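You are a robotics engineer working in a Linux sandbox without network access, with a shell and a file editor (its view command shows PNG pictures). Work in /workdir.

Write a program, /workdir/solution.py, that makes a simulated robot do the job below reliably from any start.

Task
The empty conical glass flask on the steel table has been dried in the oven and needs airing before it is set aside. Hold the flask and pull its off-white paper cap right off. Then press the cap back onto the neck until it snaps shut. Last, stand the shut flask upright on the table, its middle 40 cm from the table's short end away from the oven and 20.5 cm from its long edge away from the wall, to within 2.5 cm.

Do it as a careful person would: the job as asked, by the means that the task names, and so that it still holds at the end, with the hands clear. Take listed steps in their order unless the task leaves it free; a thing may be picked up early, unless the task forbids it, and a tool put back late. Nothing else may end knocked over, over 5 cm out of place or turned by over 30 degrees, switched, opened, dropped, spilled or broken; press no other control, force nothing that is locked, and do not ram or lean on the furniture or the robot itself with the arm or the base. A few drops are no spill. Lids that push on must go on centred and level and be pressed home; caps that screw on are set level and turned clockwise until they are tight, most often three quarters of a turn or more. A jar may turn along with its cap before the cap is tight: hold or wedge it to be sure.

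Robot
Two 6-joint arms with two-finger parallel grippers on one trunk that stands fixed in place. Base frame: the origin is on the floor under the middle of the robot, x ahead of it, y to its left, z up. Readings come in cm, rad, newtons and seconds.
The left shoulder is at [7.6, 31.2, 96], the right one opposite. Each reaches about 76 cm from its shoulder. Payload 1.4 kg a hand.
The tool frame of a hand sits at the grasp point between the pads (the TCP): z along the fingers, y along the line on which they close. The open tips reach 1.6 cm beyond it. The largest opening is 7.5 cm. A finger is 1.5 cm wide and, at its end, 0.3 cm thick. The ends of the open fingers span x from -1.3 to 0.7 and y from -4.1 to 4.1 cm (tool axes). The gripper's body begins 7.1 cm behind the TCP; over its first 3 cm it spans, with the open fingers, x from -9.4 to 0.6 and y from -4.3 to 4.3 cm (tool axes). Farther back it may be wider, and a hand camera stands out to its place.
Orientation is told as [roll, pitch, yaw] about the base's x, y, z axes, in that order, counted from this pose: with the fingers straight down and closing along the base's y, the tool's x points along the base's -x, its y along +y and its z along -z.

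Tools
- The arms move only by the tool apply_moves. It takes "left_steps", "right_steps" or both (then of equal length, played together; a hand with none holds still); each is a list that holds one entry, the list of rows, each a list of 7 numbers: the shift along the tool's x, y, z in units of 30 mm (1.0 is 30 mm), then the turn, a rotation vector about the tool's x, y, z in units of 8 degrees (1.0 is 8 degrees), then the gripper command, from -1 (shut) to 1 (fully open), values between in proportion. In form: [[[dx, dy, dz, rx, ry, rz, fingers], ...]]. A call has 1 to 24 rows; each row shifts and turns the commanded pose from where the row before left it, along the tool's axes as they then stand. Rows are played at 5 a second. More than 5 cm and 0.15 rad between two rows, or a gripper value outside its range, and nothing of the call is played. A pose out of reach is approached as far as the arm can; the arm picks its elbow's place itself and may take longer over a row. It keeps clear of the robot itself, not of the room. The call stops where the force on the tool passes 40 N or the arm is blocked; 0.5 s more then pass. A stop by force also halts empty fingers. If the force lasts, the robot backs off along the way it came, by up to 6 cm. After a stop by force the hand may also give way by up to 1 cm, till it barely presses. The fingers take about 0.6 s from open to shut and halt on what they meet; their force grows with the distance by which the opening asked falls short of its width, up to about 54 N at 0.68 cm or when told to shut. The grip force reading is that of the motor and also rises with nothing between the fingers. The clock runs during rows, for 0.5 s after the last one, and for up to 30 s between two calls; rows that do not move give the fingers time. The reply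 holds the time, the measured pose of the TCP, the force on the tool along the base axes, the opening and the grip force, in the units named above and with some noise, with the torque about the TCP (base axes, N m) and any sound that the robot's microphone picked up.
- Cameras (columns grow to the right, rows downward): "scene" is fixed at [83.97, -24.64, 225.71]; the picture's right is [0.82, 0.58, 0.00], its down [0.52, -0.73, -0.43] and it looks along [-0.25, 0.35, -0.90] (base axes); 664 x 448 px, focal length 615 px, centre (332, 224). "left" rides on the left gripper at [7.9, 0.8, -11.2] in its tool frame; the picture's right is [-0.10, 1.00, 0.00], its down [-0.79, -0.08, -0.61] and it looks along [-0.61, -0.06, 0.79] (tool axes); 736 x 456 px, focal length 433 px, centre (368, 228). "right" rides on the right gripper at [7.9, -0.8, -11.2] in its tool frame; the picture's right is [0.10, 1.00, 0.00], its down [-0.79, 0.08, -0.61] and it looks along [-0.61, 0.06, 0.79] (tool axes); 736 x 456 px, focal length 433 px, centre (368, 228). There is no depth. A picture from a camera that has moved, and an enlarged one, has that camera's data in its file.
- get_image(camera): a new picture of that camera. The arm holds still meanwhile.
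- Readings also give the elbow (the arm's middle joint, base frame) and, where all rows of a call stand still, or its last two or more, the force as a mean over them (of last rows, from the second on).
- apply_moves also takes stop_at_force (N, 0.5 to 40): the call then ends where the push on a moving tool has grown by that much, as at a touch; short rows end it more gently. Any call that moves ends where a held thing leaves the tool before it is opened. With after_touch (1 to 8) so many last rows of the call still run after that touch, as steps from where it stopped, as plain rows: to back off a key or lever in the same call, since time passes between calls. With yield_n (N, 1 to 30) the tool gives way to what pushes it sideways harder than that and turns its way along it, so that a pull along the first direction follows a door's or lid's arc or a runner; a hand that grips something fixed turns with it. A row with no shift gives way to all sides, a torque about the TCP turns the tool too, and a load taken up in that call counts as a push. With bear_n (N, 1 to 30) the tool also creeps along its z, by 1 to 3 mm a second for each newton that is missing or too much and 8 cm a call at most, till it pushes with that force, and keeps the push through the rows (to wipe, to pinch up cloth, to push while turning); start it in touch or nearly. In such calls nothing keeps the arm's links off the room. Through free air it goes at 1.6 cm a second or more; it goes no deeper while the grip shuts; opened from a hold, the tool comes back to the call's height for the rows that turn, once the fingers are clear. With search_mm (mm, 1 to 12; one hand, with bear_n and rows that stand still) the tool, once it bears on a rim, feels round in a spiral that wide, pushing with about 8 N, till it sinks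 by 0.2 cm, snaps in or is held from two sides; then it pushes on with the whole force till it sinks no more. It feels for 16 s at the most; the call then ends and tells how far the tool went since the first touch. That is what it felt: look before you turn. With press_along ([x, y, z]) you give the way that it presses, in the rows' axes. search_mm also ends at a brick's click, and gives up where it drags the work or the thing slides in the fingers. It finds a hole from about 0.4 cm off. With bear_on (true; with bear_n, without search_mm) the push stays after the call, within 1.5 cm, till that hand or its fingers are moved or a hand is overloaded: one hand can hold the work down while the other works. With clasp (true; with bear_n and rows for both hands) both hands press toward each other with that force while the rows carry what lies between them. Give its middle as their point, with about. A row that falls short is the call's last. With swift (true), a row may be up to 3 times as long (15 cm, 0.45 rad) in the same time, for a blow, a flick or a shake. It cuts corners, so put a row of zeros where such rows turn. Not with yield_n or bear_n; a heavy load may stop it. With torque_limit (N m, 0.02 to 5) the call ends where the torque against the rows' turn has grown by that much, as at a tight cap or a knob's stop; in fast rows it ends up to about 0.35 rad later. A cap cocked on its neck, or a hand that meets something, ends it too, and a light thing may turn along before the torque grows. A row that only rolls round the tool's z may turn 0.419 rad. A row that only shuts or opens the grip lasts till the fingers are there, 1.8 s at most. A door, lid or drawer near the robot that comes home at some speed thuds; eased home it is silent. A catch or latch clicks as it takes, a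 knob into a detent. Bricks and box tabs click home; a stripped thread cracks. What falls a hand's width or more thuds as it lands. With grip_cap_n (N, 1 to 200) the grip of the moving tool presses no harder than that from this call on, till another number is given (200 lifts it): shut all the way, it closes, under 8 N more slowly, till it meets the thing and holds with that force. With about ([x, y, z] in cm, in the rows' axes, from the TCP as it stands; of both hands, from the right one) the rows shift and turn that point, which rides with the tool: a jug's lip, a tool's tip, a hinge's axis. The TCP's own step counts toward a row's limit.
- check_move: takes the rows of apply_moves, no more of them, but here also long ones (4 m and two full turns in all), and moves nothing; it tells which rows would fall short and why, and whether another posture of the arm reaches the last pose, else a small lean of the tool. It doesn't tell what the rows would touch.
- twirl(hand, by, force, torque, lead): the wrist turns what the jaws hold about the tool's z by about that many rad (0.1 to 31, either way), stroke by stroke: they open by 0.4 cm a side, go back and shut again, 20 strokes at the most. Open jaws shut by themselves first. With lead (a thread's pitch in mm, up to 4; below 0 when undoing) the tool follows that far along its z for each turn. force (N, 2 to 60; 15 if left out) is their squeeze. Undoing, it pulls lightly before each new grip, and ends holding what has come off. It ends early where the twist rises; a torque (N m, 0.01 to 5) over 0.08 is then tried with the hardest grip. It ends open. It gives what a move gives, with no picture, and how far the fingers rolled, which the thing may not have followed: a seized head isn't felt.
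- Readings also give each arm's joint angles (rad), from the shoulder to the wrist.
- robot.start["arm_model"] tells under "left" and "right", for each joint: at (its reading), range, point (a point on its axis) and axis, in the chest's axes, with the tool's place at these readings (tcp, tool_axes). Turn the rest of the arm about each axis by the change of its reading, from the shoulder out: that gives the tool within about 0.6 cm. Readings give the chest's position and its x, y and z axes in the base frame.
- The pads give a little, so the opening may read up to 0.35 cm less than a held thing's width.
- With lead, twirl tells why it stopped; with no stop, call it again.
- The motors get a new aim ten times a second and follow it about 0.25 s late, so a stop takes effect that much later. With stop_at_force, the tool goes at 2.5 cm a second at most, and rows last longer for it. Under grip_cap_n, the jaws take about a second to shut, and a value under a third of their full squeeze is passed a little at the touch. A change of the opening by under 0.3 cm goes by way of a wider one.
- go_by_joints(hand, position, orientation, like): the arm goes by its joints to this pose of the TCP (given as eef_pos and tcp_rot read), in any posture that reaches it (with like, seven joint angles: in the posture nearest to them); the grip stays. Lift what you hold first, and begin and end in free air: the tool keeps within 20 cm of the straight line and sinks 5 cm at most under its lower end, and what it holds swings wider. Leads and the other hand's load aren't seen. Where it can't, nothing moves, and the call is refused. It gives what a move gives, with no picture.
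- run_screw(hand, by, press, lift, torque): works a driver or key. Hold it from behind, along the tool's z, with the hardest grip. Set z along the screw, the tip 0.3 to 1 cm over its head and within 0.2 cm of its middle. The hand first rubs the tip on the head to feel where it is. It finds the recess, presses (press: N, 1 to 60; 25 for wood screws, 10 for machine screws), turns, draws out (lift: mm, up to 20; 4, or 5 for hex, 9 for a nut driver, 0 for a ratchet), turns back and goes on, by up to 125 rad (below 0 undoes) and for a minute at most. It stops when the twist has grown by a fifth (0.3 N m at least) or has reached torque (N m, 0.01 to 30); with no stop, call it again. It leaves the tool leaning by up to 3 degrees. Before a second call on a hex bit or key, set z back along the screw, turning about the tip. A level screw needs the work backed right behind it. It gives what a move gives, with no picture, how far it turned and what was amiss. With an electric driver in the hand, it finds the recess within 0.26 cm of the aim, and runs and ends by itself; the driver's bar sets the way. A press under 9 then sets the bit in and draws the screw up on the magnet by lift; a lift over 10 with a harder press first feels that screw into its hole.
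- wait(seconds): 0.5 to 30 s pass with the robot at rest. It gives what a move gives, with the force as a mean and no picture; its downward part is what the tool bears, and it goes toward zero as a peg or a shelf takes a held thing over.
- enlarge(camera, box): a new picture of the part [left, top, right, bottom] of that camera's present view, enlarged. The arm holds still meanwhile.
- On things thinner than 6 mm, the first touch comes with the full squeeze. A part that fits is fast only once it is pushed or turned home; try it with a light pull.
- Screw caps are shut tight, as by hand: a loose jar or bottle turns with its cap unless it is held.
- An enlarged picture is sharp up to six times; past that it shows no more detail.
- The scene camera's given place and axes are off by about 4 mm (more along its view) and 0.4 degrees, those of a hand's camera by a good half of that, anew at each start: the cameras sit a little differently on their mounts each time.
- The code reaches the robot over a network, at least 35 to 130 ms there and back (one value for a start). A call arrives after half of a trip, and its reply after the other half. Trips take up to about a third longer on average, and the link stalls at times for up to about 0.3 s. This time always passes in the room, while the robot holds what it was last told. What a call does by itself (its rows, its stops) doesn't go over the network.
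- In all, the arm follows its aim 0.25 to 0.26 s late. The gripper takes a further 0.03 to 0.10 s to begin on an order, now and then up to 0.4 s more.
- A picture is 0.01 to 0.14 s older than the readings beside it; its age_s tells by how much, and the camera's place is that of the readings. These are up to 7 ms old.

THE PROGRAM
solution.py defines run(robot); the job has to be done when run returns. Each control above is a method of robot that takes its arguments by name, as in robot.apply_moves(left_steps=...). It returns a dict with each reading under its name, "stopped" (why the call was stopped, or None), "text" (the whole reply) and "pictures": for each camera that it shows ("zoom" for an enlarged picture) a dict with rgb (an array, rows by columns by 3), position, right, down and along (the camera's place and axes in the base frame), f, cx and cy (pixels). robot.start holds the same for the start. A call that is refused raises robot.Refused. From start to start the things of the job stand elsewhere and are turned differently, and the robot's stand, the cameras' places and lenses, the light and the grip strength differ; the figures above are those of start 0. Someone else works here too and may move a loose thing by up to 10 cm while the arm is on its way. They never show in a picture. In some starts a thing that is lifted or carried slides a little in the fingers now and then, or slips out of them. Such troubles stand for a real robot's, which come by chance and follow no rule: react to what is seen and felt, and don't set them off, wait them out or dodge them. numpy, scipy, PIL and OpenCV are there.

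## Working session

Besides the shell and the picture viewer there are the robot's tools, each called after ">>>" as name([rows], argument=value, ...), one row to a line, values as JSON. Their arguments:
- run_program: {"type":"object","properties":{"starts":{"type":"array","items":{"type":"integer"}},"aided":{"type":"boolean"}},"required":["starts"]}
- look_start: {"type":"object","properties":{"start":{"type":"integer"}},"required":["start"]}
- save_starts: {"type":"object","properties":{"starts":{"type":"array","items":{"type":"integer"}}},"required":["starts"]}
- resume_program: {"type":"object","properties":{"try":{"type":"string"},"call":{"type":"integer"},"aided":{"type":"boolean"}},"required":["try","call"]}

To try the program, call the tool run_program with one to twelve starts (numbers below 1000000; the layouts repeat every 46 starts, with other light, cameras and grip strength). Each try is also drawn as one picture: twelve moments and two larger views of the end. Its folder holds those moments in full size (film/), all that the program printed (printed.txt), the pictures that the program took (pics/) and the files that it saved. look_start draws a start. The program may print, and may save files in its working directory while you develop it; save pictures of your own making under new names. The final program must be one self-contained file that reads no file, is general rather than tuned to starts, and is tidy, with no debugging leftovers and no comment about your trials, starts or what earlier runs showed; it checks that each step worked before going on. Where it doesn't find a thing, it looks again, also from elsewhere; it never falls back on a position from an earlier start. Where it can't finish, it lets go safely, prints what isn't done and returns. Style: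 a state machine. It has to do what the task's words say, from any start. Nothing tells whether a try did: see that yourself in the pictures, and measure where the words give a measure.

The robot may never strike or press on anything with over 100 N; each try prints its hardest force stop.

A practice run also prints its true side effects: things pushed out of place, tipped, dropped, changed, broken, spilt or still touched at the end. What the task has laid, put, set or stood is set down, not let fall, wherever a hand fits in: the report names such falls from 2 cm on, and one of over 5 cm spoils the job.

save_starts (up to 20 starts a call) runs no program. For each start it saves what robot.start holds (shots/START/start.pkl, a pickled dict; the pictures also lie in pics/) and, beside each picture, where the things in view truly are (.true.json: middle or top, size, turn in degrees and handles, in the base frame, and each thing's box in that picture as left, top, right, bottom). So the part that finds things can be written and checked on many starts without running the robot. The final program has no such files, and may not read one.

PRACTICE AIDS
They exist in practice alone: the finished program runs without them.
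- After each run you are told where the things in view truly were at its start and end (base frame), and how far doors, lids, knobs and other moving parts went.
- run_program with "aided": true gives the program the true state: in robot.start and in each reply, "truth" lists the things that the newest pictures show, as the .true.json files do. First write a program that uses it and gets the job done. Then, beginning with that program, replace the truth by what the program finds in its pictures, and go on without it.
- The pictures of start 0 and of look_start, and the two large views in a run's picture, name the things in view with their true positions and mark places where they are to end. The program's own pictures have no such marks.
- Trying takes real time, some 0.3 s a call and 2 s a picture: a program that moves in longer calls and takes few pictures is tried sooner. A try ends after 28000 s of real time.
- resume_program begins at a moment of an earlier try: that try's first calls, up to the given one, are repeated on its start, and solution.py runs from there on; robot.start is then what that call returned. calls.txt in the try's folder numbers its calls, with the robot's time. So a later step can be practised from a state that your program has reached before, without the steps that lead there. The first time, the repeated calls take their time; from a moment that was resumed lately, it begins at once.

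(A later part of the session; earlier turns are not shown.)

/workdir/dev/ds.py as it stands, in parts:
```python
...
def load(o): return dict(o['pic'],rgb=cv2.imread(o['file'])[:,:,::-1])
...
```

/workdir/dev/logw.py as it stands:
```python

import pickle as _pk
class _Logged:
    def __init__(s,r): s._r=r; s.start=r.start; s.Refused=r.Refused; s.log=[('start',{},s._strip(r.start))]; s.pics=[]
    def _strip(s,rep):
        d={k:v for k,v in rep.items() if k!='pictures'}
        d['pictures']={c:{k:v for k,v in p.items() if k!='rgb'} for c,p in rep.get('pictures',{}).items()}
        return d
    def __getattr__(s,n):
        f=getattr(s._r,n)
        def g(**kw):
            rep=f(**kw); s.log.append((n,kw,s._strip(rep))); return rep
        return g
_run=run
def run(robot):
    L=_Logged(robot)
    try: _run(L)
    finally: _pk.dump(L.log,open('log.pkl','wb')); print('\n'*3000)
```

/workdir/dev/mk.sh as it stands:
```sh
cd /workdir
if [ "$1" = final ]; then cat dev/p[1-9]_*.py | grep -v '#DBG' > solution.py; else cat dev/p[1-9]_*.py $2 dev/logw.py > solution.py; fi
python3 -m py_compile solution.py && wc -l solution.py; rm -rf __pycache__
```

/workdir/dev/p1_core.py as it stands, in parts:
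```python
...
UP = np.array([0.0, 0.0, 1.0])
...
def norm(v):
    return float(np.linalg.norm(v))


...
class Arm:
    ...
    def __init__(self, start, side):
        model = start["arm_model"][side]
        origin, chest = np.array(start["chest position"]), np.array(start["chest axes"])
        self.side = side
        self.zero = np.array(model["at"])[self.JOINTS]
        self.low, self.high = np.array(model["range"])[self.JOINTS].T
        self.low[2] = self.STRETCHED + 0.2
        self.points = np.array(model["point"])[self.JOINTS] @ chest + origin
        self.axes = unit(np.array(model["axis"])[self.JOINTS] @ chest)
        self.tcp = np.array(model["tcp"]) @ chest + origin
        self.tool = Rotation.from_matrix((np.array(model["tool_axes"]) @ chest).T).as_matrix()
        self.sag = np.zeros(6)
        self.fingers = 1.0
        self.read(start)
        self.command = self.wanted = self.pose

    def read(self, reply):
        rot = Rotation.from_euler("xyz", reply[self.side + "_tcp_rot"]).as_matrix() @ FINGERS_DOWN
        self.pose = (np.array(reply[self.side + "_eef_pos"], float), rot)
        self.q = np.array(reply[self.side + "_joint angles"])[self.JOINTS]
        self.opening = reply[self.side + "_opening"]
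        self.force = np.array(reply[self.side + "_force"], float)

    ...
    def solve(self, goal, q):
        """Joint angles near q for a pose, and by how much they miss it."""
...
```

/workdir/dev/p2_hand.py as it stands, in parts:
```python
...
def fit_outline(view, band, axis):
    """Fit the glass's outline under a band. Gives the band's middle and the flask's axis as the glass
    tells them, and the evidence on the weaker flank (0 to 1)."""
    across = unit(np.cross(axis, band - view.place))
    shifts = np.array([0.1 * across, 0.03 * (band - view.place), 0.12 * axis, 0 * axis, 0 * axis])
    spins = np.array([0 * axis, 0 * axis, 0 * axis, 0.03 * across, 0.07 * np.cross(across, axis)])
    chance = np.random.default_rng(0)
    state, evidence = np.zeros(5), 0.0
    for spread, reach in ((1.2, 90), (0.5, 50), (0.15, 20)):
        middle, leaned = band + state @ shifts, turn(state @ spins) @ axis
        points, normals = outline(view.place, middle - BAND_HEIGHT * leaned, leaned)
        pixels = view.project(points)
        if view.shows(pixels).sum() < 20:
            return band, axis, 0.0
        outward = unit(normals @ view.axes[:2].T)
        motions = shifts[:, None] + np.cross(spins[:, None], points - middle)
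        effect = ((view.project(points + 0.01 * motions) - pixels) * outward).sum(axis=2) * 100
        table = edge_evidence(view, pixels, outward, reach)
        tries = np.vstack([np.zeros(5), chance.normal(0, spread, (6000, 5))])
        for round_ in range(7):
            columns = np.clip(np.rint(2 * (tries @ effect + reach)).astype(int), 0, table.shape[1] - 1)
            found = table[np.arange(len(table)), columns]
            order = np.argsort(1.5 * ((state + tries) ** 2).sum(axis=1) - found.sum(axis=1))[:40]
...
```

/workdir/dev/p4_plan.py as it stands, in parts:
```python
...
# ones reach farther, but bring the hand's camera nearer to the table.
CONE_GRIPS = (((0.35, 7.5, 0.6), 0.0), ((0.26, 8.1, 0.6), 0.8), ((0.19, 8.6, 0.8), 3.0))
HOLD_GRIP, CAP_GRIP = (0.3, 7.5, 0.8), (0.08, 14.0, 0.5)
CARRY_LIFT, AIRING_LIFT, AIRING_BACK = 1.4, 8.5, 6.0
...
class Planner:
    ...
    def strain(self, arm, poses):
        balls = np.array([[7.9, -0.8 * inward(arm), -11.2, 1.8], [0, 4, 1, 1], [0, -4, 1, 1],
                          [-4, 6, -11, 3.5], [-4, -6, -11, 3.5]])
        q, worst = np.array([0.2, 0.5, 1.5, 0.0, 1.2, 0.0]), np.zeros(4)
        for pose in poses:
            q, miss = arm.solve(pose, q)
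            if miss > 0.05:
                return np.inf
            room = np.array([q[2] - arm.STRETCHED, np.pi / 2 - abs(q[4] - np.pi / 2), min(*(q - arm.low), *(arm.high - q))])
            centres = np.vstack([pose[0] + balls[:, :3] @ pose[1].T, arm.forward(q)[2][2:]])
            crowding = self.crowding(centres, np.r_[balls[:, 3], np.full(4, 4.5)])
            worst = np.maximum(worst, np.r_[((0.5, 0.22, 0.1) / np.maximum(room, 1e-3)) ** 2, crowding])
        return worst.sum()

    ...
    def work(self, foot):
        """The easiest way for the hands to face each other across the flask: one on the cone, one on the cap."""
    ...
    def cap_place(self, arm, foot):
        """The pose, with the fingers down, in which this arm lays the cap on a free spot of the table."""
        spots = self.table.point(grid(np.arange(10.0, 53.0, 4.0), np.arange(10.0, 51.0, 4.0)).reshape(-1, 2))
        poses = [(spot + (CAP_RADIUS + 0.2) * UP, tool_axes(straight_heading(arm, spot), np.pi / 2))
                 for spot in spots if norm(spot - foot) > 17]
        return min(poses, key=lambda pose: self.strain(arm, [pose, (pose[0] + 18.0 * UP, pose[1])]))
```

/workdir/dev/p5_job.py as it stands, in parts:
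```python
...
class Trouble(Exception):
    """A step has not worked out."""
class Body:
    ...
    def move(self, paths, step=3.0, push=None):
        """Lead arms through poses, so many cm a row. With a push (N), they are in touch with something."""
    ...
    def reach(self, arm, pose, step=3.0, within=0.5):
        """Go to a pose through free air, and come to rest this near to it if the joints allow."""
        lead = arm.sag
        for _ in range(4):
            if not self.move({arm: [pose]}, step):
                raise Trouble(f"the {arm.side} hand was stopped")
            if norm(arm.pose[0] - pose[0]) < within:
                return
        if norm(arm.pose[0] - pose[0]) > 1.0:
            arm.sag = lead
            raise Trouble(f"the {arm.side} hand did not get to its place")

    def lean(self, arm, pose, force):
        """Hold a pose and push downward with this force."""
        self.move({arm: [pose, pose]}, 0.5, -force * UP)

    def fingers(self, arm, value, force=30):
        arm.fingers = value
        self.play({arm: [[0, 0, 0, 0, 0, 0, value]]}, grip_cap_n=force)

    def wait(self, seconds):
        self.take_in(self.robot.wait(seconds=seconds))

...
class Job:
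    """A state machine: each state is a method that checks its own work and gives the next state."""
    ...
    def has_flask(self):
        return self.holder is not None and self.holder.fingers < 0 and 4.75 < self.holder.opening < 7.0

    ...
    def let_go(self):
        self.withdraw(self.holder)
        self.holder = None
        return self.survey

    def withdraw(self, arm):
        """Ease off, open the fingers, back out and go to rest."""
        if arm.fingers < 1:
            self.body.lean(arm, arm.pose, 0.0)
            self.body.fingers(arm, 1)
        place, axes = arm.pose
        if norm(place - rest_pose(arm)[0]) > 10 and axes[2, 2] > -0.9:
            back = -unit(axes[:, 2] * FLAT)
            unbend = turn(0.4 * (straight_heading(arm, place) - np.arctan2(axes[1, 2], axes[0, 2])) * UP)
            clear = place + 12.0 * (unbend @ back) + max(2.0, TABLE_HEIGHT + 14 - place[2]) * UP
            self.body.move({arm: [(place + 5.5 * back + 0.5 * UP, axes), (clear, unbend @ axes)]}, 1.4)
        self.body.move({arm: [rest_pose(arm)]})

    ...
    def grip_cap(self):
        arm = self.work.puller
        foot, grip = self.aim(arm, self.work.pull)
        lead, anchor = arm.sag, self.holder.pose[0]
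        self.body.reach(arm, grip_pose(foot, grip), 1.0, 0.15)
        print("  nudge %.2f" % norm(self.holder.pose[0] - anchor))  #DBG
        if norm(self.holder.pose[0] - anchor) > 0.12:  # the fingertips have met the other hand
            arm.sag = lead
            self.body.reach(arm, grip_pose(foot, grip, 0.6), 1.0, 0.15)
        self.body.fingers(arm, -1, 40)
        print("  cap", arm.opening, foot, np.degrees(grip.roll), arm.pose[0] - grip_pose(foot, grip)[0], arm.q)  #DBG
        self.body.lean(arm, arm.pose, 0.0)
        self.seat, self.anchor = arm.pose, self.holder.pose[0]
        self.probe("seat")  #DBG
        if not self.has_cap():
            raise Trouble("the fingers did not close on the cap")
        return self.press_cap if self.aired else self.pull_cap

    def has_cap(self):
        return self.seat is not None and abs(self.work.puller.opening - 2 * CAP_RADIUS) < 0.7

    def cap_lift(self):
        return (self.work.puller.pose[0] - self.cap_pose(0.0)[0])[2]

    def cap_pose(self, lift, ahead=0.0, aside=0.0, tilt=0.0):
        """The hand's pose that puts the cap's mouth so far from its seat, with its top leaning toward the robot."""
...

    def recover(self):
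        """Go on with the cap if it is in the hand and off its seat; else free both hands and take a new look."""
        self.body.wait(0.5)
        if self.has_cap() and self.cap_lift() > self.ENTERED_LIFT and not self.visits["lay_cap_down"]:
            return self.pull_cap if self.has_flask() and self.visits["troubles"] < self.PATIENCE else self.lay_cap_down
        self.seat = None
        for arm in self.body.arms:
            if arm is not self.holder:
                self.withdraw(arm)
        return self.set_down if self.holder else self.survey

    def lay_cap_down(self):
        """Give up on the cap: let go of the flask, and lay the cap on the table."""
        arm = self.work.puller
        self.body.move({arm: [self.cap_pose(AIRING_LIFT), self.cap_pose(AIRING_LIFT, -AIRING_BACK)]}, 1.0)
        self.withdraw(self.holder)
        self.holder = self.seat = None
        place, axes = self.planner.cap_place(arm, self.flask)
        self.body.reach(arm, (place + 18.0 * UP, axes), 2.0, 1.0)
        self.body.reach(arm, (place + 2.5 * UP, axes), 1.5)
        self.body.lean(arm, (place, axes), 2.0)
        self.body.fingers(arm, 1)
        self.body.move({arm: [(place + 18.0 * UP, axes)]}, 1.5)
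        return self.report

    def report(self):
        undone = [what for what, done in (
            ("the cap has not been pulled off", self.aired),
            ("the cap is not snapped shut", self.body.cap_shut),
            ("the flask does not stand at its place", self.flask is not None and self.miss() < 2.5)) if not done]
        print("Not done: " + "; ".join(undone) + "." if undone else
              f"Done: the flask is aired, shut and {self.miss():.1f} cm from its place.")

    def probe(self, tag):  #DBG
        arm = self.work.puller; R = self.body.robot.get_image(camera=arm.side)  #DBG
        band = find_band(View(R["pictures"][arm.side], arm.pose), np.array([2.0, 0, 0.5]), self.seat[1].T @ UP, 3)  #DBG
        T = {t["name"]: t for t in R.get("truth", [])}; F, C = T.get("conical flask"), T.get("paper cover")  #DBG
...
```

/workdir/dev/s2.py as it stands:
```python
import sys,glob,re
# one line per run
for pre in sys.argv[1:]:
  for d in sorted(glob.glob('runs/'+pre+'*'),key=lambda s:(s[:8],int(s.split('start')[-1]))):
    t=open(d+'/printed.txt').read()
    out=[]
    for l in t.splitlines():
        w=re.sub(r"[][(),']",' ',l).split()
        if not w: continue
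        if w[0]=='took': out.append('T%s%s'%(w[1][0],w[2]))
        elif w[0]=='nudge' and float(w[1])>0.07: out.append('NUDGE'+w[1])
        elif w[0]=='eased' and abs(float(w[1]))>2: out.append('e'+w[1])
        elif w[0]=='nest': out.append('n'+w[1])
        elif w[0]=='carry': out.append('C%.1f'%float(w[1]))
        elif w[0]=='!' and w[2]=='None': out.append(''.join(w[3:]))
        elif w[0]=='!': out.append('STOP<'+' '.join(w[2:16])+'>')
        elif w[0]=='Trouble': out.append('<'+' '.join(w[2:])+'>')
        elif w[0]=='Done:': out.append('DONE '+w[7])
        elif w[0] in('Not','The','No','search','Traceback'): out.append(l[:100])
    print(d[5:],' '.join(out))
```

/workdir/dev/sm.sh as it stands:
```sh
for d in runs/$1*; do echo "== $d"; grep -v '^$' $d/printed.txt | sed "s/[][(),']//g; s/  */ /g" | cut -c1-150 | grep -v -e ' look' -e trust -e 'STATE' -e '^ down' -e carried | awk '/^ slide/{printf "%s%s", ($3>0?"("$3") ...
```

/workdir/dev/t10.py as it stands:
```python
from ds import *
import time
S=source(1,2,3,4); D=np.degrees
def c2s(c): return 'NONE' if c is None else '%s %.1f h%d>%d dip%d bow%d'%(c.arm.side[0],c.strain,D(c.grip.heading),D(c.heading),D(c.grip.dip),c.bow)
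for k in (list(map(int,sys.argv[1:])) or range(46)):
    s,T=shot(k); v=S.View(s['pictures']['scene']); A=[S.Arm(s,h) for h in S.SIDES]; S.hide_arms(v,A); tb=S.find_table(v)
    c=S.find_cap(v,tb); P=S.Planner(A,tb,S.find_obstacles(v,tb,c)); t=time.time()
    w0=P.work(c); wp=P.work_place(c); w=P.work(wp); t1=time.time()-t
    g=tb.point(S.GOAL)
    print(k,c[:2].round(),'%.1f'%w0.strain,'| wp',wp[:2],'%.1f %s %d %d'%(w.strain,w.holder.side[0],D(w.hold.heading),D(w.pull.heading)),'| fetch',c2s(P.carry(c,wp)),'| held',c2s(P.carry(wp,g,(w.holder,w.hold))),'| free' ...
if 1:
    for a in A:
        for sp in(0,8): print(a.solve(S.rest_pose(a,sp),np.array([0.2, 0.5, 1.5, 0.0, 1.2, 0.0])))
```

```bash
cd /workdir && sh dev/sm.sh 025
```

```text
== runs/025_start35
0.44 1.3 72.21 -0.21 101.45 72.38 -0.2 102.52 0.42 1.13 0.48 0.23 1.58 0.01 -12.6 -5.6 -3. 
0.44 1.3 72.36 -0.29 101.54 72.38 -0.2 102.52 0.43 1.15 0.44 0.25 1.59 0.01 0. 0.1 -0.3
0.44 0.5 72.29 -0.13 102.34 72.38 -0.2 102.52 0.43 1.13 0.46 0.23 1.58 0.01 -5.8 -1.4 0.3
0.44 0.5 72.26 -0.15 101.86 72.38 -0.2 102.52 0.43 1.13 0.47 0.23 1.58 0.01 -5.4 -1.7 -1.5
0.5 1.3 72.17 -0.36 102.09 72.29 -0.24 102.48 0.42 1.1 0.54 0.19 1.59 0.01 -1.8 -0.4 -0.3
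0.5 1.3 72.17 -0.24 101.56 72.29 -0.24 102.48 0.43 1.12 0.51 0.21 1.58 0.01 6. 3.3 0.2
0.5 0.5 72.21 -0.39 102.12 72.29 -0.24 102.48 0.42 1.11 0.51 0.21 1.58 0.01 -11.5 -5. -1. 
0.5 0.5 72.29 -0.18 101.78 72.29 -0.24 102.48 0.43 1.11 0.52 0.19 1.59 0. 9.2 3.4 1.7
0.56 1.3 72.04 -0.29 101.88 72.18 -0.29 102.44 0.43 1.08 0.59 0.15 1.59 0.01 3.3 2.2 1.4
0.56 1.3 71.92 -0.23 101.67 72.18 -0.29 102.44 0.43 1.08 0.59 0.16 1.59 0.01 -13.8 -5.7 -1.9
0.56 0.5 72.2 -0.27 102.14 72.18 -0.29 102.44 0.43 1.09 0.57 0.16 1.59 0.01 11.6 5.9 2.5
0.56 0.5 72.05 -0.22 101.79 72.18 -0.29 102.44 0.43 1.09 0.57 0.17 1.58 0.01 3.2 1.1 -1.2
0.62 1.3 71.94 -0.54 101.8 72.04 -0.36 102.39 0.42 1.06 0.64 0.13 1.59 0.01 -11.6 -4.8 -1.3
0.62 1.3 71.95 -0.39 101.72 72.04 -0.36 102.39 0.42 1.06 0.63 0.13 1.58 0. -12.5 -4.7 -2.4
0.62 0.5 71.9 -0.49 102.95 72.04 -0.36 102.39 0.42 1.05 0.62 0.13 1.59 0.01 6.4 3.8 2.1
0.62 0.5 71.89 -0.28 102.7 72.04 -0.36 102.39 0.43 1.05 0.62 0.13 1.58 0.01 -6.9 -2.5 0.3
== runs/025_start81
0.44 1.3 72.12 -0.23 101.25 72.39 -0.2 102.52 0.43 1.12 0.52 0.21 1.59 0.01 -9.2 -3.7 -1.6
0.44 1.3 72.15 -0.25 101.21 72.39 -0.2 102.52 0.43 1.13 0.49 0.23 1.58 0. -5.6 -2. -1.8
0.44 0.5 72.25 -0.27 101.9 72.39 -0.2 102.52 0.42 1.14 0.45 0.25 1.58 0.01 -8.3 -2.5 -0.6
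0.44 0.5 72.21 -0.18 101.3 72.39 -0.2 102.52 0.43 1.14 0.47 0.24 1.59 0. -5.9 -2.8 -2.7
0.5 1.3 72.09 -0.36 101.65 72.3 -0.24 102.49 0.43 1.1 0.55 0.19 1.59 0.01 -4. -0.9 -0.3
0.5 1.3 72.12 -0.3 101.52 72.3 -0.24 102.49 0.43 1.11 0.53 0.2 1.59 0.01 -1.7 -1. 0.6
0.5 0.5 72.16 -0.23 101.86 72.3 -0.24 102.49 0.42 1.11 0.53 0.19 1.58 0.01 -12.8 -5.6 -2.4
0.5 0.5 72.07 -0.18 101.84 72.3 -0.24 102.49 0.43 1.1 0.53 0.2 1.59 0.01 -1.8 -0.9 -1.1
0.56 1.3 71.89 -0.31 101.47 72.18 -0.29 102.44 0.43 1.08 0.59 0.17 1.59 0.01 -8.4 -3.7 -1. 
0.56 1.3 72.06 -0.38 101.61 72.18 -0.29 102.44 0.42 1.08 0.59 0.15 1.59 0.01 9.6 4.9 1.2
0.56 0.5 72. -0.36 101.83 72.18 -0.29 102.44 0.42 1.07 0.59 0.16 1.58 0.01 7.7 4.1 2.9
0.56 0.5 71.98 -0.38 101.52 72.18 -0.29 102.44 0.43 1.07 0.6 0.15 1.59 0.01 -6.8 -2.4 -1.7
0.62 1.3 71.77 -0.59 101.53 72.04 -0.35 102.39 0.42 1.04 0.67 0.12 1.58 0.01 -17.2 -7.8 -2.3
0.62 1.3 71.76 -0.38 101.36 72.04 -0.35 102.39 0.43 1.05 0.66 0.12 1.58 0.01 -3.2 -2.1 -0.8
0.62 0.5 71.77 -0.58 101.39 72.04 -0.35 102.39 0.42 1.05 0.64 0.14 1.58 0.01 -14.9 -7.1 -2.5
0.62 0.5 71.74 -0.28 101.07 72.04 -0.35 102.39 0.43 1.06 0.66 0.12 1.59 0.01 -10.6 -5.5 -2.4
```

View /workdir/runs/024_start69/film.png

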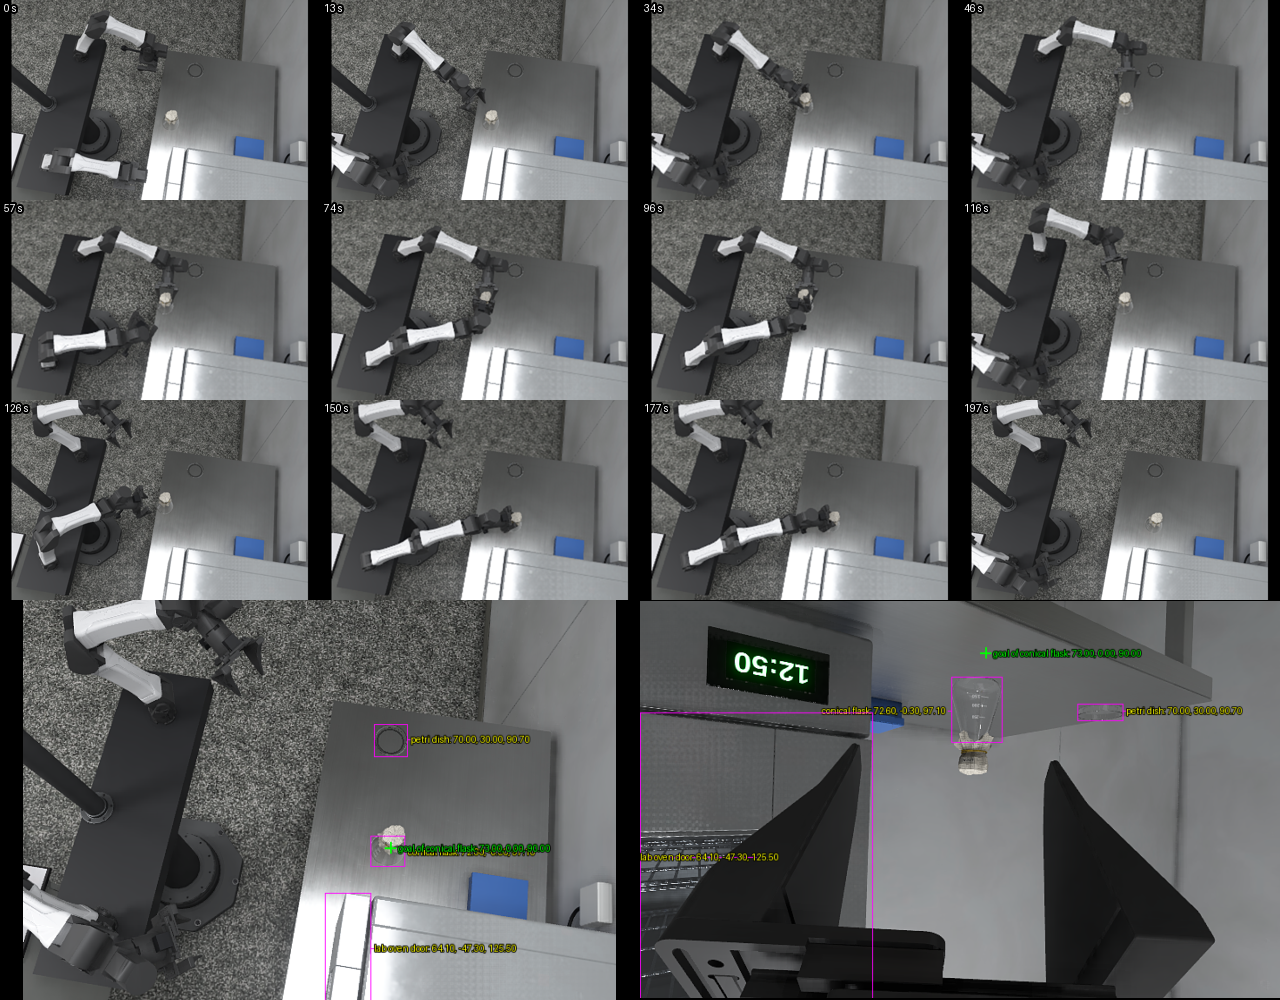

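```bash
cd /workdir && python3 - <<'E'
p='dev/p1_core.py'; s=open(p).read()
s=s.replace("self.STRETCHED + 0.2\n","self.STRETCHED + 0.34\n")
open(p,'w').write(s)
p='dev/p4_plan.py'; s=open(p).read()
s=s.replace("((0.26, 8.1, 0.6), 0.8), ((0.19, 8.6, 0.8), 3.0))","((0.26, 7.9, 0.6), 0.6), ((0.2, 8.3, 0.7), 3.0))")
s=s.replace('''np.zeros(4)
        for pose in poses:
            q, miss = arm.solve(pose, q)
            if miss > 0.05:
                return np.inf
            room = np.array([q[2] - arm.STRETCHED, np.pi / 2 - abs(q[4] - np.pi / 2), min(*(q - arm.low), *(arm.high - q))])
''','''np.zeros(5)
        for pose in poses:
            q, miss = arm.solve(pose, q)
            if miss > 2.0:
                return np.inf
            travel = min(*np.delete(q - arm.low, 2), *(arm.high - q))
            room = np.array([q[2] - arm.STRETCHED, np.pi / 2 - abs(q[4] - np.pi / 2), travel])
''')
s=s.replace("1e-3)) ** 2, crowding])","1e-3)) ** 2, crowding, 8 * miss])")
open(p,'w').write(s)
p='dev/p5_job.py'; s=open(p).read()
s=s.replace('''            if norm(arm.pose[0] - pose[0]) < within:
                return
''','''            if norm(arm.pose[0] - arm.wanted[0]) < within:
                break
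''')
s=s.replace("        if norm(arm.pose[0] - pose[0]) > 1.0:\n","        if norm(arm.pose[0] - pose[0]) > within + 0.8:\n")
open(p,'w').write(s)
E
sh dev/mk.sh dev; python3 dev/t10.py 13 23 29 32 38 41 75 121 167 59 105 69 84 130 3 5 2>&1 | cut -c1-170
```

```text
1098 solution.py
13 [60. -7.] 6.5 | wp [55.75  0.  ] 2.9 l -92 84 | fetch r 0.6 h23>31 dip20 bow0 | held l 4.9 h-92>-5 dip17 bow-6 | free l 5.1 h-79>-5 dip14 bow-6 3.9 6.1
23 [61. -0.] 53.8 | wp [57.  6.] 3.8 l -88 84 | fetch l 0.6 h-28>-25 dip20 bow0 | held l 3.9 h-88>-23 dip17 bow0 | free l 3.2 h-25>-23 dip14 bow0 4.8 9.1
29 [76. -4.] inf | wp [57.5  6. ] 4.0 l -88 84 | fetch r 6.9 h20>22 dip11 bow0 | held l 10.6 h-88>-23 dip17 bow0 | free l 5.3 h-24>-23 dip11 bow0 5.2 13.6
32 [67. -5.] 10279.5 | wp [56.5  6. ] 3.6 l -88 88 | fetch r 0.8 h21>23 dip20 bow0 | held l 4.0 h-88>-24 dip17 bow0 | free r 3.0 h23>24 dip14 bow0 4.5 7.6
38 [ 69. -16.] inf | wp [57.  6.] 3.8 l -88 84 | fetch r 2.7 h-23>11 dip20 bow0 | held l 7.7 h-88>-24 dip17 bow0 | free r 3.8 h23>23 dip14 bow0 3.6 7.6
41 [65.  2.] 457.2 | wp [56.75  6.  ] 3.8 l -88 84 | fetch l 0.7 h-25>-25 dip20 bow0 | held l 2.8 h-88>-22 dip17 bow0 | free l 2.5 h-25>-22 dip14 bow0 5.6 11.2
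Traceback (most recent call last):
  File "/workdir/dev/t10.py", line 6, in <module>
    s,T=shot(k); v=S.View(s['pictures']['scene']); A=[S.Arm(s,h) for h in S.SIDES]; S.hide_arms(v,A); tb=S.find_table(v)
        ~~~~^^^
  File "/workdir/dev/ds.py", line 25, in shot
    s=pickle.load(open('/workdir/shots/%d/start.pkl'%k,'rb')); T=json.load(open('/workdir/shots/%d/pics/000_scene.true.json'%k))
                  ~~~~^^^^^^^^^^^^^^^^^^^^^^^^^^^^^^^^^^^^^^
FileNotFoundError: [Errno 2] No such file or directory: '/workdir/shots/75/start.pkl'
```

>>> run_program(starts=[200,201,202,203,204,205,206,207,208,209,210,211])

```text
start 200: the program ran to its end; ended at 144 s after 107 calls; force stops 0; side effects: none; picture: runs/026_start200/film.png
truly, at the start (base frame, cm): conical flask middle [69.9, -10.6, 97.1], turned -88.0 degrees; prep table top top [77.4, -25.0, 90.0], turned -90.0 degrees; petri dish middle [65.0, 25.0, 90.7], turned 90.0 degrees; paper cover middle [69.9, -10.6, 102.7], turned -88.0 degrees
truly, at the end (base frame, cm): conical flask middle [67.4, -4.1, 97.1], turned -137.0 degrees; prep table top top [77.4, -25.0, 90.0], turned -90.0 degrees; lab oven door middle [59.1, -52.3, 125.5], turned to 0.0 degrees (shut 0.0, open 110.0); petri dish middle [65.0, 25.0, 90.7], turned 90.0 degrees
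truly, parts that move: lab oven door turns from 0 (shut) to 110 (open) degrees: 0 at the start, 0 to 0 on the way, 0 at the end

start 201: the program ran to its end; ended at 150 s after 100 calls; force stops 0; side effects: none; picture: runs/026_start201/film.png
truly, at the start (base frame, cm): conical flask middle [62.1, -1.1, 97.1], turned 163.0 degrees; prep table top top [90.0, 22.4, 90.0], turned 0.0 degrees; paper cover middle [62.1, -1.1, 102.7], turned 163.0 degrees; petri dish middle [40.0, 10.0, 90.7], turned -180.0 degrees
truly, at the end (base frame, cm): conical flask middle [69.8, 12.8, 97.1], turned -136.0 degrees; prep table top top [90.0, 22.4, 90.0], turned 0.0 degrees; petri dish middle [40.0, 10.0, 90.7], turned -180.0 degrees; sample box lid middle [65.0, 30.2, 94.1], turned -180.0 degrees; sample box middle [65.0, 30.2, 92.3], turned -180.0 degrees; paper cover middle [69.8, 12.8, 102.7], turned -136.0 degrees

start 202: the program ran to its end; ended at 106 s after 76 calls; force stops 0; side effects: none; picture: runs/026_start202/film.png
truly, at the start (base frame, cm): conical flask middle [55.2, 7.2, 97.1], turned -86.0 degrees; prep table top top [86.5, -26.6, 90.0], turned -45.0 degrees; petri dish middle [42.4, 0.0, 90.7], turned 135.0 degrees; paper cover middle [55.2, 7.2, 102.7], turned -86.0 degrees
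truly, at the end (base frame, cm): conical flask middle [66.3, -19.1, 97.1], turned -142.0 degrees; prep table top top [86.5, -26.6, 90.0], turned -45.0 degrees; paper cover middle [66.3, -19.1, 102.7], turned -141.0 degrees; petri dish middle [42.4, 0.0, 90.7], turned 135.0 degrees

start 203: the program ran to its end; ended at 138 s after 99 calls; force stops 0; side effects: none; picture: runs/026_start203/film.png
truly, at the start (base frame, cm): conical flask middle [53.5, 9.1, 97.1], turned -142.0 degrees; prep table top top [90.0, 22.4, 90.0], turned 0.0 degrees; petri dish middle [40.0, 10.0, 90.7], turned -180.0 degrees; sample box lid middle [65.0, 44.6, 94.1], turned -180.0 degrees; sample box middle [65.0, 44.6, 92.3], turned -180.0 degrees; paper cover middle [53.5, 9.1, 102.7], turned -142.0 degrees
truly, at the end (base frame, cm): conical flask middle [69.4, 12.0, 97.1], turned -96.0 degrees; prep table top top [90.0, 22.4, 90.0], turned 0.0 degrees; petri dish middle [40.0, 10.0, 90.7], turned -180.0 degrees; sample box lid middle [65.0, 44.6, 94.1], turned -180.0 degrees; sample box middle [65.0, 44.6, 92.3], turned -180.0 degrees; paper cover middle [69.4, 12.0, 102.7], turned -98.0 degrees

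start 204: the program ran to its end; ended at 140 s after 100 calls; force stops 0; side effects: none; picture: runs/026_start204/film.png
truly, at the start (base frame, cm): conical flask middle [60.4, -2.9, 97.1], turned 68.0 degrees; prep table top top [90.0, 22.4, 90.0], turned 0.0 degrees; paper cover middle [60.4, -2.9, 102.7], turned 68.0 degrees; petri dish middle [40.0, 10.0, 90.7], turned -180.0 degrees; sample box lid middle [65.0, 35.8, 94.1], turned -180.0 degrees; sample box middle [65.0, 35.8, 92.3], turned -180.0 degrees
truly, at the end (base frame, cm): conical flask middle [68.7, 12.6, 97.1], turned 134.0 degrees; prep table top top [90.0, 22.4, 90.0], turned 0.0 degrees; petri dish middle [40.0, 10.0, 90.7], turned -180.0 degrees; sample box lid middle [65.0, 35.8, 94.1], turned -180.0 degrees; sample box middle [65.0, 35.8, 92.3], turned -180.0 degrees; paper cover middle [68.7, 12.6, 102.7], turned 133.0 degrees

start 205: the program ran to its end; ended at 133 s after 98 calls; force stops 0; side effects: none; picture: runs/026_start205/film.png
truly, at the start (base frame, cm): conical flask middle [63.1, -2.9, 97.1], turned -19.0 degrees; prep table top top [90.0, 12.4, 90.0], turned 0.0 degrees; sample box lid middle [77.5, 30.0, 94.1], turned -180.0 degrees; petri dish middle [40.0, 0.0, 90.7], turned -180.0 degrees; sample box middle [77.5, 30.0, 92.3], turned -180.0 degrees; paper cover middle [63.1, -2.9, 102.7], turned -19.0 degrees; oven flex middle [88.3, 42.7, 104.2]
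truly, at the end (base frame, cm): conical flask middle [68.7, 3.3, 97.1], turned 51.0 degrees; prep table top top [90.0, 12.4, 90.0], turned 0.0 degrees; petri dish middle [40.0, 0.0, 90.7], turned -180.0 degrees

start 206: the program ran to its end; ended at 134 s after 97 calls; force stops 0; side effects: none; picture: runs/026_start206/film.png
truly, at the start (base frame, cm): conical flask middle [61.2, 20.3, 97.1], turned -84.0 degrees; prep table top top [90.0, 17.4, 90.0], turned 0.0 degrees; paper cover middle [61.2, 20.3, 102.7], turned -84.0 degrees; sample box lid middle [70.3, 35.0, 94.1], turned -180.0 degrees; sample box middle [70.3, 35.0, 92.3], turned -180.0 degrees; petri dish middle [40.0, 5.0, 90.7], turned -180.0 degrees; oven flex middle [88.3, 47.7, 104.2]
truly, at the end (base frame, cm): conical flask middle [70.0, 8.2, 97.1], turned -30.0 degrees; prep table top top [90.0, 17.4, 90.0], turned 0.0 degrees; petri dish middle [40.0, 5.0, 90.7], turned -180.0 degrees; sample box lid middle [70.3, 35.0, 94.1], turned -180.0 degrees; sample box middle [70.3, 35.0, 92.3], turned -180.0 degrees; paper cover middle [70.0, 8.2, 102.7], turned -30.0 degrees

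start 207: the program ran to its end; ended at 139 s after 102 calls; force stops 0; side effects: none; picture: runs/026_start207/film.png
truly, at the start (base frame, cm): conical flask middle [61.1, -1.0, 97.1], turned 149.0 degrees; prep table top top [82.4, -20.0, 90.0], turned -90.0 degrees; petri dish middle [70.0, 30.0, 90.7], turned 90.0 degrees; paper cover middle [61.1, -1.0, 102.7], turned 149.0 degrees
truly, at the end (base frame, cm): conical flask middle [73.2, 0.2, 97.1], turned -145.0 degrees; prep table top top [82.4, -20.0, 90.0], turned -90.0 degrees; lab oven door middle [64.1, -47.3, 125.5], turned to 0.0 degrees (shut 0.0, open 110.0); petri dish middle [70.0, 30.0, 90.7], turned 90.0 degrees
truly, parts that move: lab oven door turns from 0 (shut) to 110 (open) degrees: 0 at the start, 0 to 0 on the way, 0 at the end

start 208: the program ran to its end; ended at 138 s after 99 calls; force stops 0; side effects: none; picture: runs/026_start208/film.png
truly, at the start (base frame, cm): conical flask middle [62.4, -23.6, 97.1], turned -171.0 degrees; prep table top top [77.4, -35.0, 90.0], turned -90.0 degrees; paper cover middle [62.4, -23.6, 102.7], turned -171.0 degrees; petri dish middle [65.0, 15.0, 90.7], turned 90.0 degrees
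truly, at the end (base frame, cm): conical flask middle [68.1, -14.8, 97.1], turned 146.0 degrees; prep table top top [77.4, -35.0, 90.0], turned -90.0 degrees; paper cover middle [68.1, -14.8, 102.7], turned 145.0 degrees; petri dish middle [65.0, 15.0, 90.7], turned 90.0 degrees; lab oven door middle [59.1, -62.3, 125.5], turned to 0.0 degrees (shut 0.0, open 110.0)
truly, parts that move: lab oven door turns from 0 (shut) to 110 (open) degrees: 0 at the start, 0 to 0 on the way, 0 at the end

start 209: the program ran to its end; ended at 140 s after 105 calls; force stops 0; side effects: none; picture: runs/026_start209/film.png
truly, at the start (base frame, cm): conical flask middle [62.7, 2.0, 97.1], turned -1.0 degrees; prep table top top [77.4, -35.0, 90.0], turned -90.0 degrees; petri dish middle [65.0, 15.0, 90.7], turned 90.0 degrees; paper cover middle [62.7, 2.0, 102.7], turned -1.0 degrees
truly, at the end (base frame, cm): conical flask middle [67.1, -14.7, 97.1], turned -77.0 degrees; prep table top top [77.4, -35.0, 90.0], turned -90.0 degrees; paper cover middle [67.1, -14.7, 102.7], turned -77.0 degrees; petri dish middle [65.0, 15.0, 90.7], turned 90.0 degrees; lab oven door middle [59.1, -62.3, 125.5], turned to 0.0 degrees (shut 0.0, open 110.0)
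truly, parts that move: lab oven door turns from 0 (shut) to 110 (open) degrees: 0 at the start, 0 to 0 on the way, 0 at the end

start 210: the program ran to its end; ended at 174 s after 122 calls; force stops 0; side effects: none; picture: runs/026_start210/film.png
truly, at the start (base frame, cm): conical flask middle [69.5, 5.0, 97.1], turned -62.0 degrees; prep table top top [90.0, 22.4, 90.0], turned 0.0 degrees; petri dish middle [40.0, 10.0, 90.7], turned -180.0 degrees
truly, at the end (base frame, cm): conical flask middle [69.7, 12.8, 97.1], turned 23.0 degrees; prep table top top [90.0, 22.4, 90.0], turned 0.0 degrees; petri dish middle [40.0, 10.0, 90.7], turned -180.0 degrees; paper cover middle [69.7, 12.8, 102.7], turned 24.0 degrees

start 211: the program ran to its end; ended at 104 s after 72 calls; force stops 0; side effects: none; picture: runs/026_start211/film.png
truly, at the start (base frame, cm): conical flask middle [53.4, -2.5, 97.1], turned 23.0 degrees; prep table top top [90.0, 22.4, 90.0], turned 0.0 degrees; paper cover middle [53.4, -2.5, 102.7], turned 23.0 degrees; petri dish middle [40.0, 10.0, 90.7], turned -180.0 degrees
truly, at the end (base frame, cm): conical flask middle [68.8, 13.0, 97.1], turned 113.0 degrees; prep table top top [90.0, 22.4, 90.0], turned 0.0 degrees; petri dish middle [40.0, 10.0, 90.7], turned -180.0 degrees; sample box lid middle [65.0, 27.3, 94.1], turned -180.0 degrees; sample box middle [65.0, 27.3, 92.3], turned -180.0 degrees; paper cover middle [68.8, 13.0, 102.7], turned 113.0 degrees
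```

```bash
cd /workdir && python3 dev/s2.py 026
```

```text
026_start200 Tr6.01 C0.8 e-3.7 e-5.6 Tr5.53 pop n3.33 snap C1.0 DONE 0.6
026_start201 Tr5.63 C0.6 <carry_over: the flask slipped> e6.6 e6.6 Tl5.95 pop n3.40 snap C1.1 DONE 0.1
026_start202 Tr6.12 pop n3.32 snap C1.6 DONE 0.6
026_start203 Tl5.38 NUDGE0.33 pop n3.32 snap C1.3 <carry_over: the flask slipped> Tl5.59 C0.9 DONE 1.2
026_start204 Tr5.73 C0.5 Tl5.75 pop n3.22 snap C1.3 DONE 0.9
026_start205 Tl5.5 C0.8 Tl5.58 pop n3.26 snap C1.5 DONE 1.2
026_start206 Tl5.51 C0.7 Tl5.76 pop n3.38 snap C1.3 DONE 0.0
026_start207 Tl5.6 C0.6 Tl5.97 pop n3.44 snap C3.6 DONE 0.4
026_start208 Tr5.5 C0.5 Tr5.83 pop n3.35 snap C1.2 DONE 0.1
026_start209 Tl5.39 C0.6 Tr5.54 NUDGE0.15 pop n3.45 snap C1.3 DONE 1.0
026_start210 Tl5.92 C1.5 STOP<stopped in row 6 left hand : the held thing left the tool; the> <carry_over: the flask slipped> Tr5.7 C1.2 Tl5.93 pop n3.34 snap C1.3 DONE 0.4
026_start211 e3.7 Tl5.39 pop n3.38 snap C1.4 DONE 0.8
```

```bash
cd /workdir && cat > dev/slip.py <<'E'
import sys,pickle,glob,numpy as np,re
for pre in sys.argv[1:]:
  for d in sorted(glob.glob('runs/'+pre+'*')):
    L=pickle.load(open(d+'/log.pkl','rb')); out=[]
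    for h in('left','right'):
        prev=None
        for i,(n,kw,r) in enumerate(L):
            if h+'_steps' in kw:
                shut=kw[h+'_steps'][0][-1][-1]<0; o=r[h+'_opening']
                if shut and prev is not None and abs(o-prev)>0.12: out.append('%s#%d t%.0f %.2f>%.2f'%(h[0],i,r['t'],prev,o))
                prev=o if shut else None
    t=open(d+'/printed.txt').read(); b=[]
    for l in t.splitlines():
        w=re.sub(r"[][(),']",' ',l).split()
        if w and w[0] in('seat','aired','hover') and 'band' in w and w[w.index('band')+1]!='None': b.append(np.array(w[w.index('band')+1:][:3],float))
    s=np.array([-0.47,0,0.88]); n=np.array([0.88,0,0.47])
    print(d[5:],' '.join(out),'| cap',' '.join('%.2f/%.2f'%((x-b[0])@n,(x-b[0])@s) for x in b[1:]))
E
python3 dev/slip.py 023 024 026
```

```text
023_start10 l#70 t93 4.65>4.52 r#99 t144 5.64>4.78 | cap -0.03/0.60 0.00/0.21 0.03/0.38
023_start11  | cap 0.00/0.28 0.01/0.08
023_start12  | cap -0.03/0.48 -0.02/0.15
023_start15  | cap -0.00/0.69 0.00/0.47
023_start16 l#213 t270 6.15>5.86 r#20 t32 5.85>4.28 | cap -0.06/0.31 -0.04/0.20
023_start17  | cap -0.06/0.76 -0.05/0.47
023_start2 r#88 t122 5.24>4.53 | cap -0.01/0.15 0.09/-0.07
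023_start29  | cap -0.01/0.23 0.04/0.14
023_start3  | cap -0.01/0.40 0.03/0.08
023_start35 l#61 t88 5.76>5.46 | cap 0.03/-0.21
023_start5  | cap -0.05/0.96 -0.04/0.66
023_start7  | cap -0.03/0.31 -0.02/0.25
024_start105  | cap -0.06/0.31 -0.01/0.25
024_start121 l#113 t155 5.43>5.05 | cap -0.01/0.42 -0.14/0.27
024_start130  | cap -0.01/0.31 0.01/0.20
024_start16 l#97 t128 6.22>5.58 | cap -0.00/0.38 -0.01/0.28
024_start36  | cap 0.00/0.38 -0.01/0.37
024_start59  | cap 0.00/0.17 0.01/0.16
024_start62  | cap 0.02/0.19 0.05/-0.05
024_start69  | cap -0.01/0.44 0.00/0.30
024_start75  | cap 0.02/0.24 0.09/0.17
024_start78  | cap -0.02/0.57 0.00/0.38
024_start84  | cap -0.06/0.42 -0.09/0.16
024_start87  | cap 0.03/0.30 0.08/0.06
026_start200  | cap 0.02/0.16 0.06/0.06
026_start201 r#18 t30 5.63>4.59 | cap 0.03/0.06 -0.02/0.13
026_start202 r#64 t87 6.14>5.05 | cap 0.01/-0.05 -0.01/0.09
026_start203 l#62 t88 5.37>4.47 l#92 t128 5.59>5.31 | cap -0.01/0.40 0.03/-0.07
026_start204  | cap -0.02/0.66 -0.01/0.42
026_start205  | cap 0.03/0.56 0.04/0.27
026_start206  | cap -0.03/0.70 0.00/0.43
026_start207  | cap -0.02/0.37 -0.01/0.03
026_start208  | cap 0.00/0.38 -0.02/0.13
026_start209  | cap -0.04/0.58 -0.01/0.00
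026_start210 l#20 t30 5.92>2.94 l#23 t33 2.94>0.01 r#43 t63 5.70>5.38 | cap -0.05/0.51 -0.05/0.33
026_start211  | cap -0.02/0.59 0.04/-0.01
```

```bash
cd /workdir && cat > dev/moved.py <<'E'
import sys,glob,json,re,numpy as np
def tr(s):
    for c in ('scene','left','right'):
        for t in json.load(open(f'shots/{s%46}/pics/000_{c}.true.json'))['things']:
            if t['name']=='conical flask': return np.array(t['centre'][:2])
E=[]
for pre in sys.argv[1:]:
  for d in sorted(glob.glob('runs/'+pre+'*')):
    s=int(d.split('start')[-1])
    for l in open(d+'/printed.txt'):
        if l.startswith('flask'):
            w=re.sub(r"[][(),']",' ',l).split(); e=np.array(w[1:3],float)-tr(s); E.append(e)
            if np.linalg.norm(e)>1.6: print(d,e.round(1))
            break
print(len(E),np.mean(E,0),np.std(E,0))
E
python3 dev/moved.py 020 021 023 024 026
```

```text
runs/026_start200 [-1.9  0.3]
54 [-0.14833333  0.04685185] [0.525948   0.48246214]
```

```bash
cd /workdir && python3 - <<'E'
p='dev/p5_job.py'; s=open(p).read()
s=s.replace('''        self.withdraw(self.holder)
        self.holder = None
        return self.survey
''','''        self.withdraw(self.holder)
        self.holder = self.seat = None
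        return self.survey
''')
s=s.replace('''        self.seat, self.anchor = arm.pose, self.holder.pose[0]
        self.probe("seat")  #DBG
        if not self.has_cap():
            raise Trouble("the fingers did not close on the cap")
        return self.press_cap if self.aired else self.pull_cap
''','''        lift = 0.0 if self.seat is None else self.cap_lift()
        self.seat, self.anchor = (arm.pose[0] - lift * UP, arm.pose[1]), self.holder.pose[0]
        self.probe("seat")  #DBG
        if not self.has_cap():
            raise Trouble("the fingers did not close on the cap")
        return self.press_cap if self.aired and lift < self.ENTERED_LIFT else self.pull_cap
''')
a=s.index("    def recover(self"); b=s.index("    def report(self")
s=s[:a]+'''    def recover(self):
        """Go on with a loose cap while the flask is still held; else free both hands and take a new look."""
        self.body.wait(0.5)
        hopeful = self.has_flask() and self.visits["troubles"] < self.PATIENCE
        if self.has_cap() and self.cap_lift() > self.ENTERED_LIFT:
            return self.pull_cap if hopeful else self.lay_cap_down
        for arm in self.body.arms:
            if arm is not self.holder:
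                self.withdraw(arm)
        if hopeful and self.seat is not None and not self.body.cap_shut:
            return self.seek_cap
        return self.set_down if self.holder else self.survey

    def seek_cap(self):
        """The cap has left the fingers: look for it on the neck."""
        if self.visits["seek_cap"] <= 3:
            return self.grip_cap
        print("The cap was not found on the neck.")
        self.withdraw(self.holder)
        return self.report

    def lay_cap_down(self):
        """Give up on the cap: let go of the flask, and lay the cap on the table."""
        arm = self.work.puller
        self.body.move({arm: [self.cap_pose(AIRING_LIFT), self.cap_pose(AIRING_LIFT, -AIRING_BACK)]}, 1.0)
        self.withdraw(self.holder)
        self.holder = self.seat = None
        place, axes = self.planner.cap_place(arm, self.flask)
        above = place + 18.0 * UP, axes
        self.body.move({arm: [above, (place + 2.5 * UP, axes)]}, 1.5)
        self.body.lean(arm, (place, axes), 3.0)
        self.body.fingers(arm, 1)
        self.body.move({arm: [above]}, 1.5)
        return self.report

'''+s[b:]
s=s.replace(" > 10 and axes[2, 2] > -0.9:"," > 10:")
open(p,'w').write(s)
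E
cat > dev/x7.py <<'E'

_run0=run
def run(robot):
    # rare-path tests, chosen by the layout
    global find_cap
    f=[t for t in robot.start['truth'] if t['name']=='conical flask'][0]['centre'][:2]
    mode={(55.1,2.5):'search',(75.6,-4.5):'blind',(54.2,2.7):'lay',(57.2,-0.3):'lay',(54.5,-2.6):'moved',(59.7,8.3):'moved2',(51.9,7.8):'slipnest',(43.5,20.5):'drop',(53.5,9.1):'sliplevel',(62.4,-23.6):'search'}.get(tuple(f))
    print('No mode',mode)
    fc=find_cap; n=[0]
    if mode=='search': find_cap=lambda v,t,near=None: None if near is None else fc(v,t,near)
    if mode=='blind':
        def find_cap(v,t,near=None):
            r=fc(v,t,near)
            return None if r is not None and norm(r[:2]-f)<2 else r
    if mode=='lay': Job.ENTRY_SHIFTS=()
    if mode in('moved','moved2'):
        def find_cap(v,t,near=None):
            n[0]+=1; r=fc(v,t,near)
            return r+(np.array([2,8,0]) if mode=='moved' else np.array([3,2.5,0])) if n[0]==1 else r
    if mode in('slipnest','sliplevel','drop'):
        pr=Job.probe
        def probe(self,tag):
            pr(self,tag)
            if tag=={'slipnest':'hover','sliplevel':'level','drop':'aired'}[mode] and not n[0]:
                n[0]=1; a=self.work.puller; self.body.fingers(a,1); raise Trouble('test slip')
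        Job.probe=probe
    _run0(robot)
E
sh dev/mk.sh dev dev/x7.py
```

```text
1136 solution.py
```

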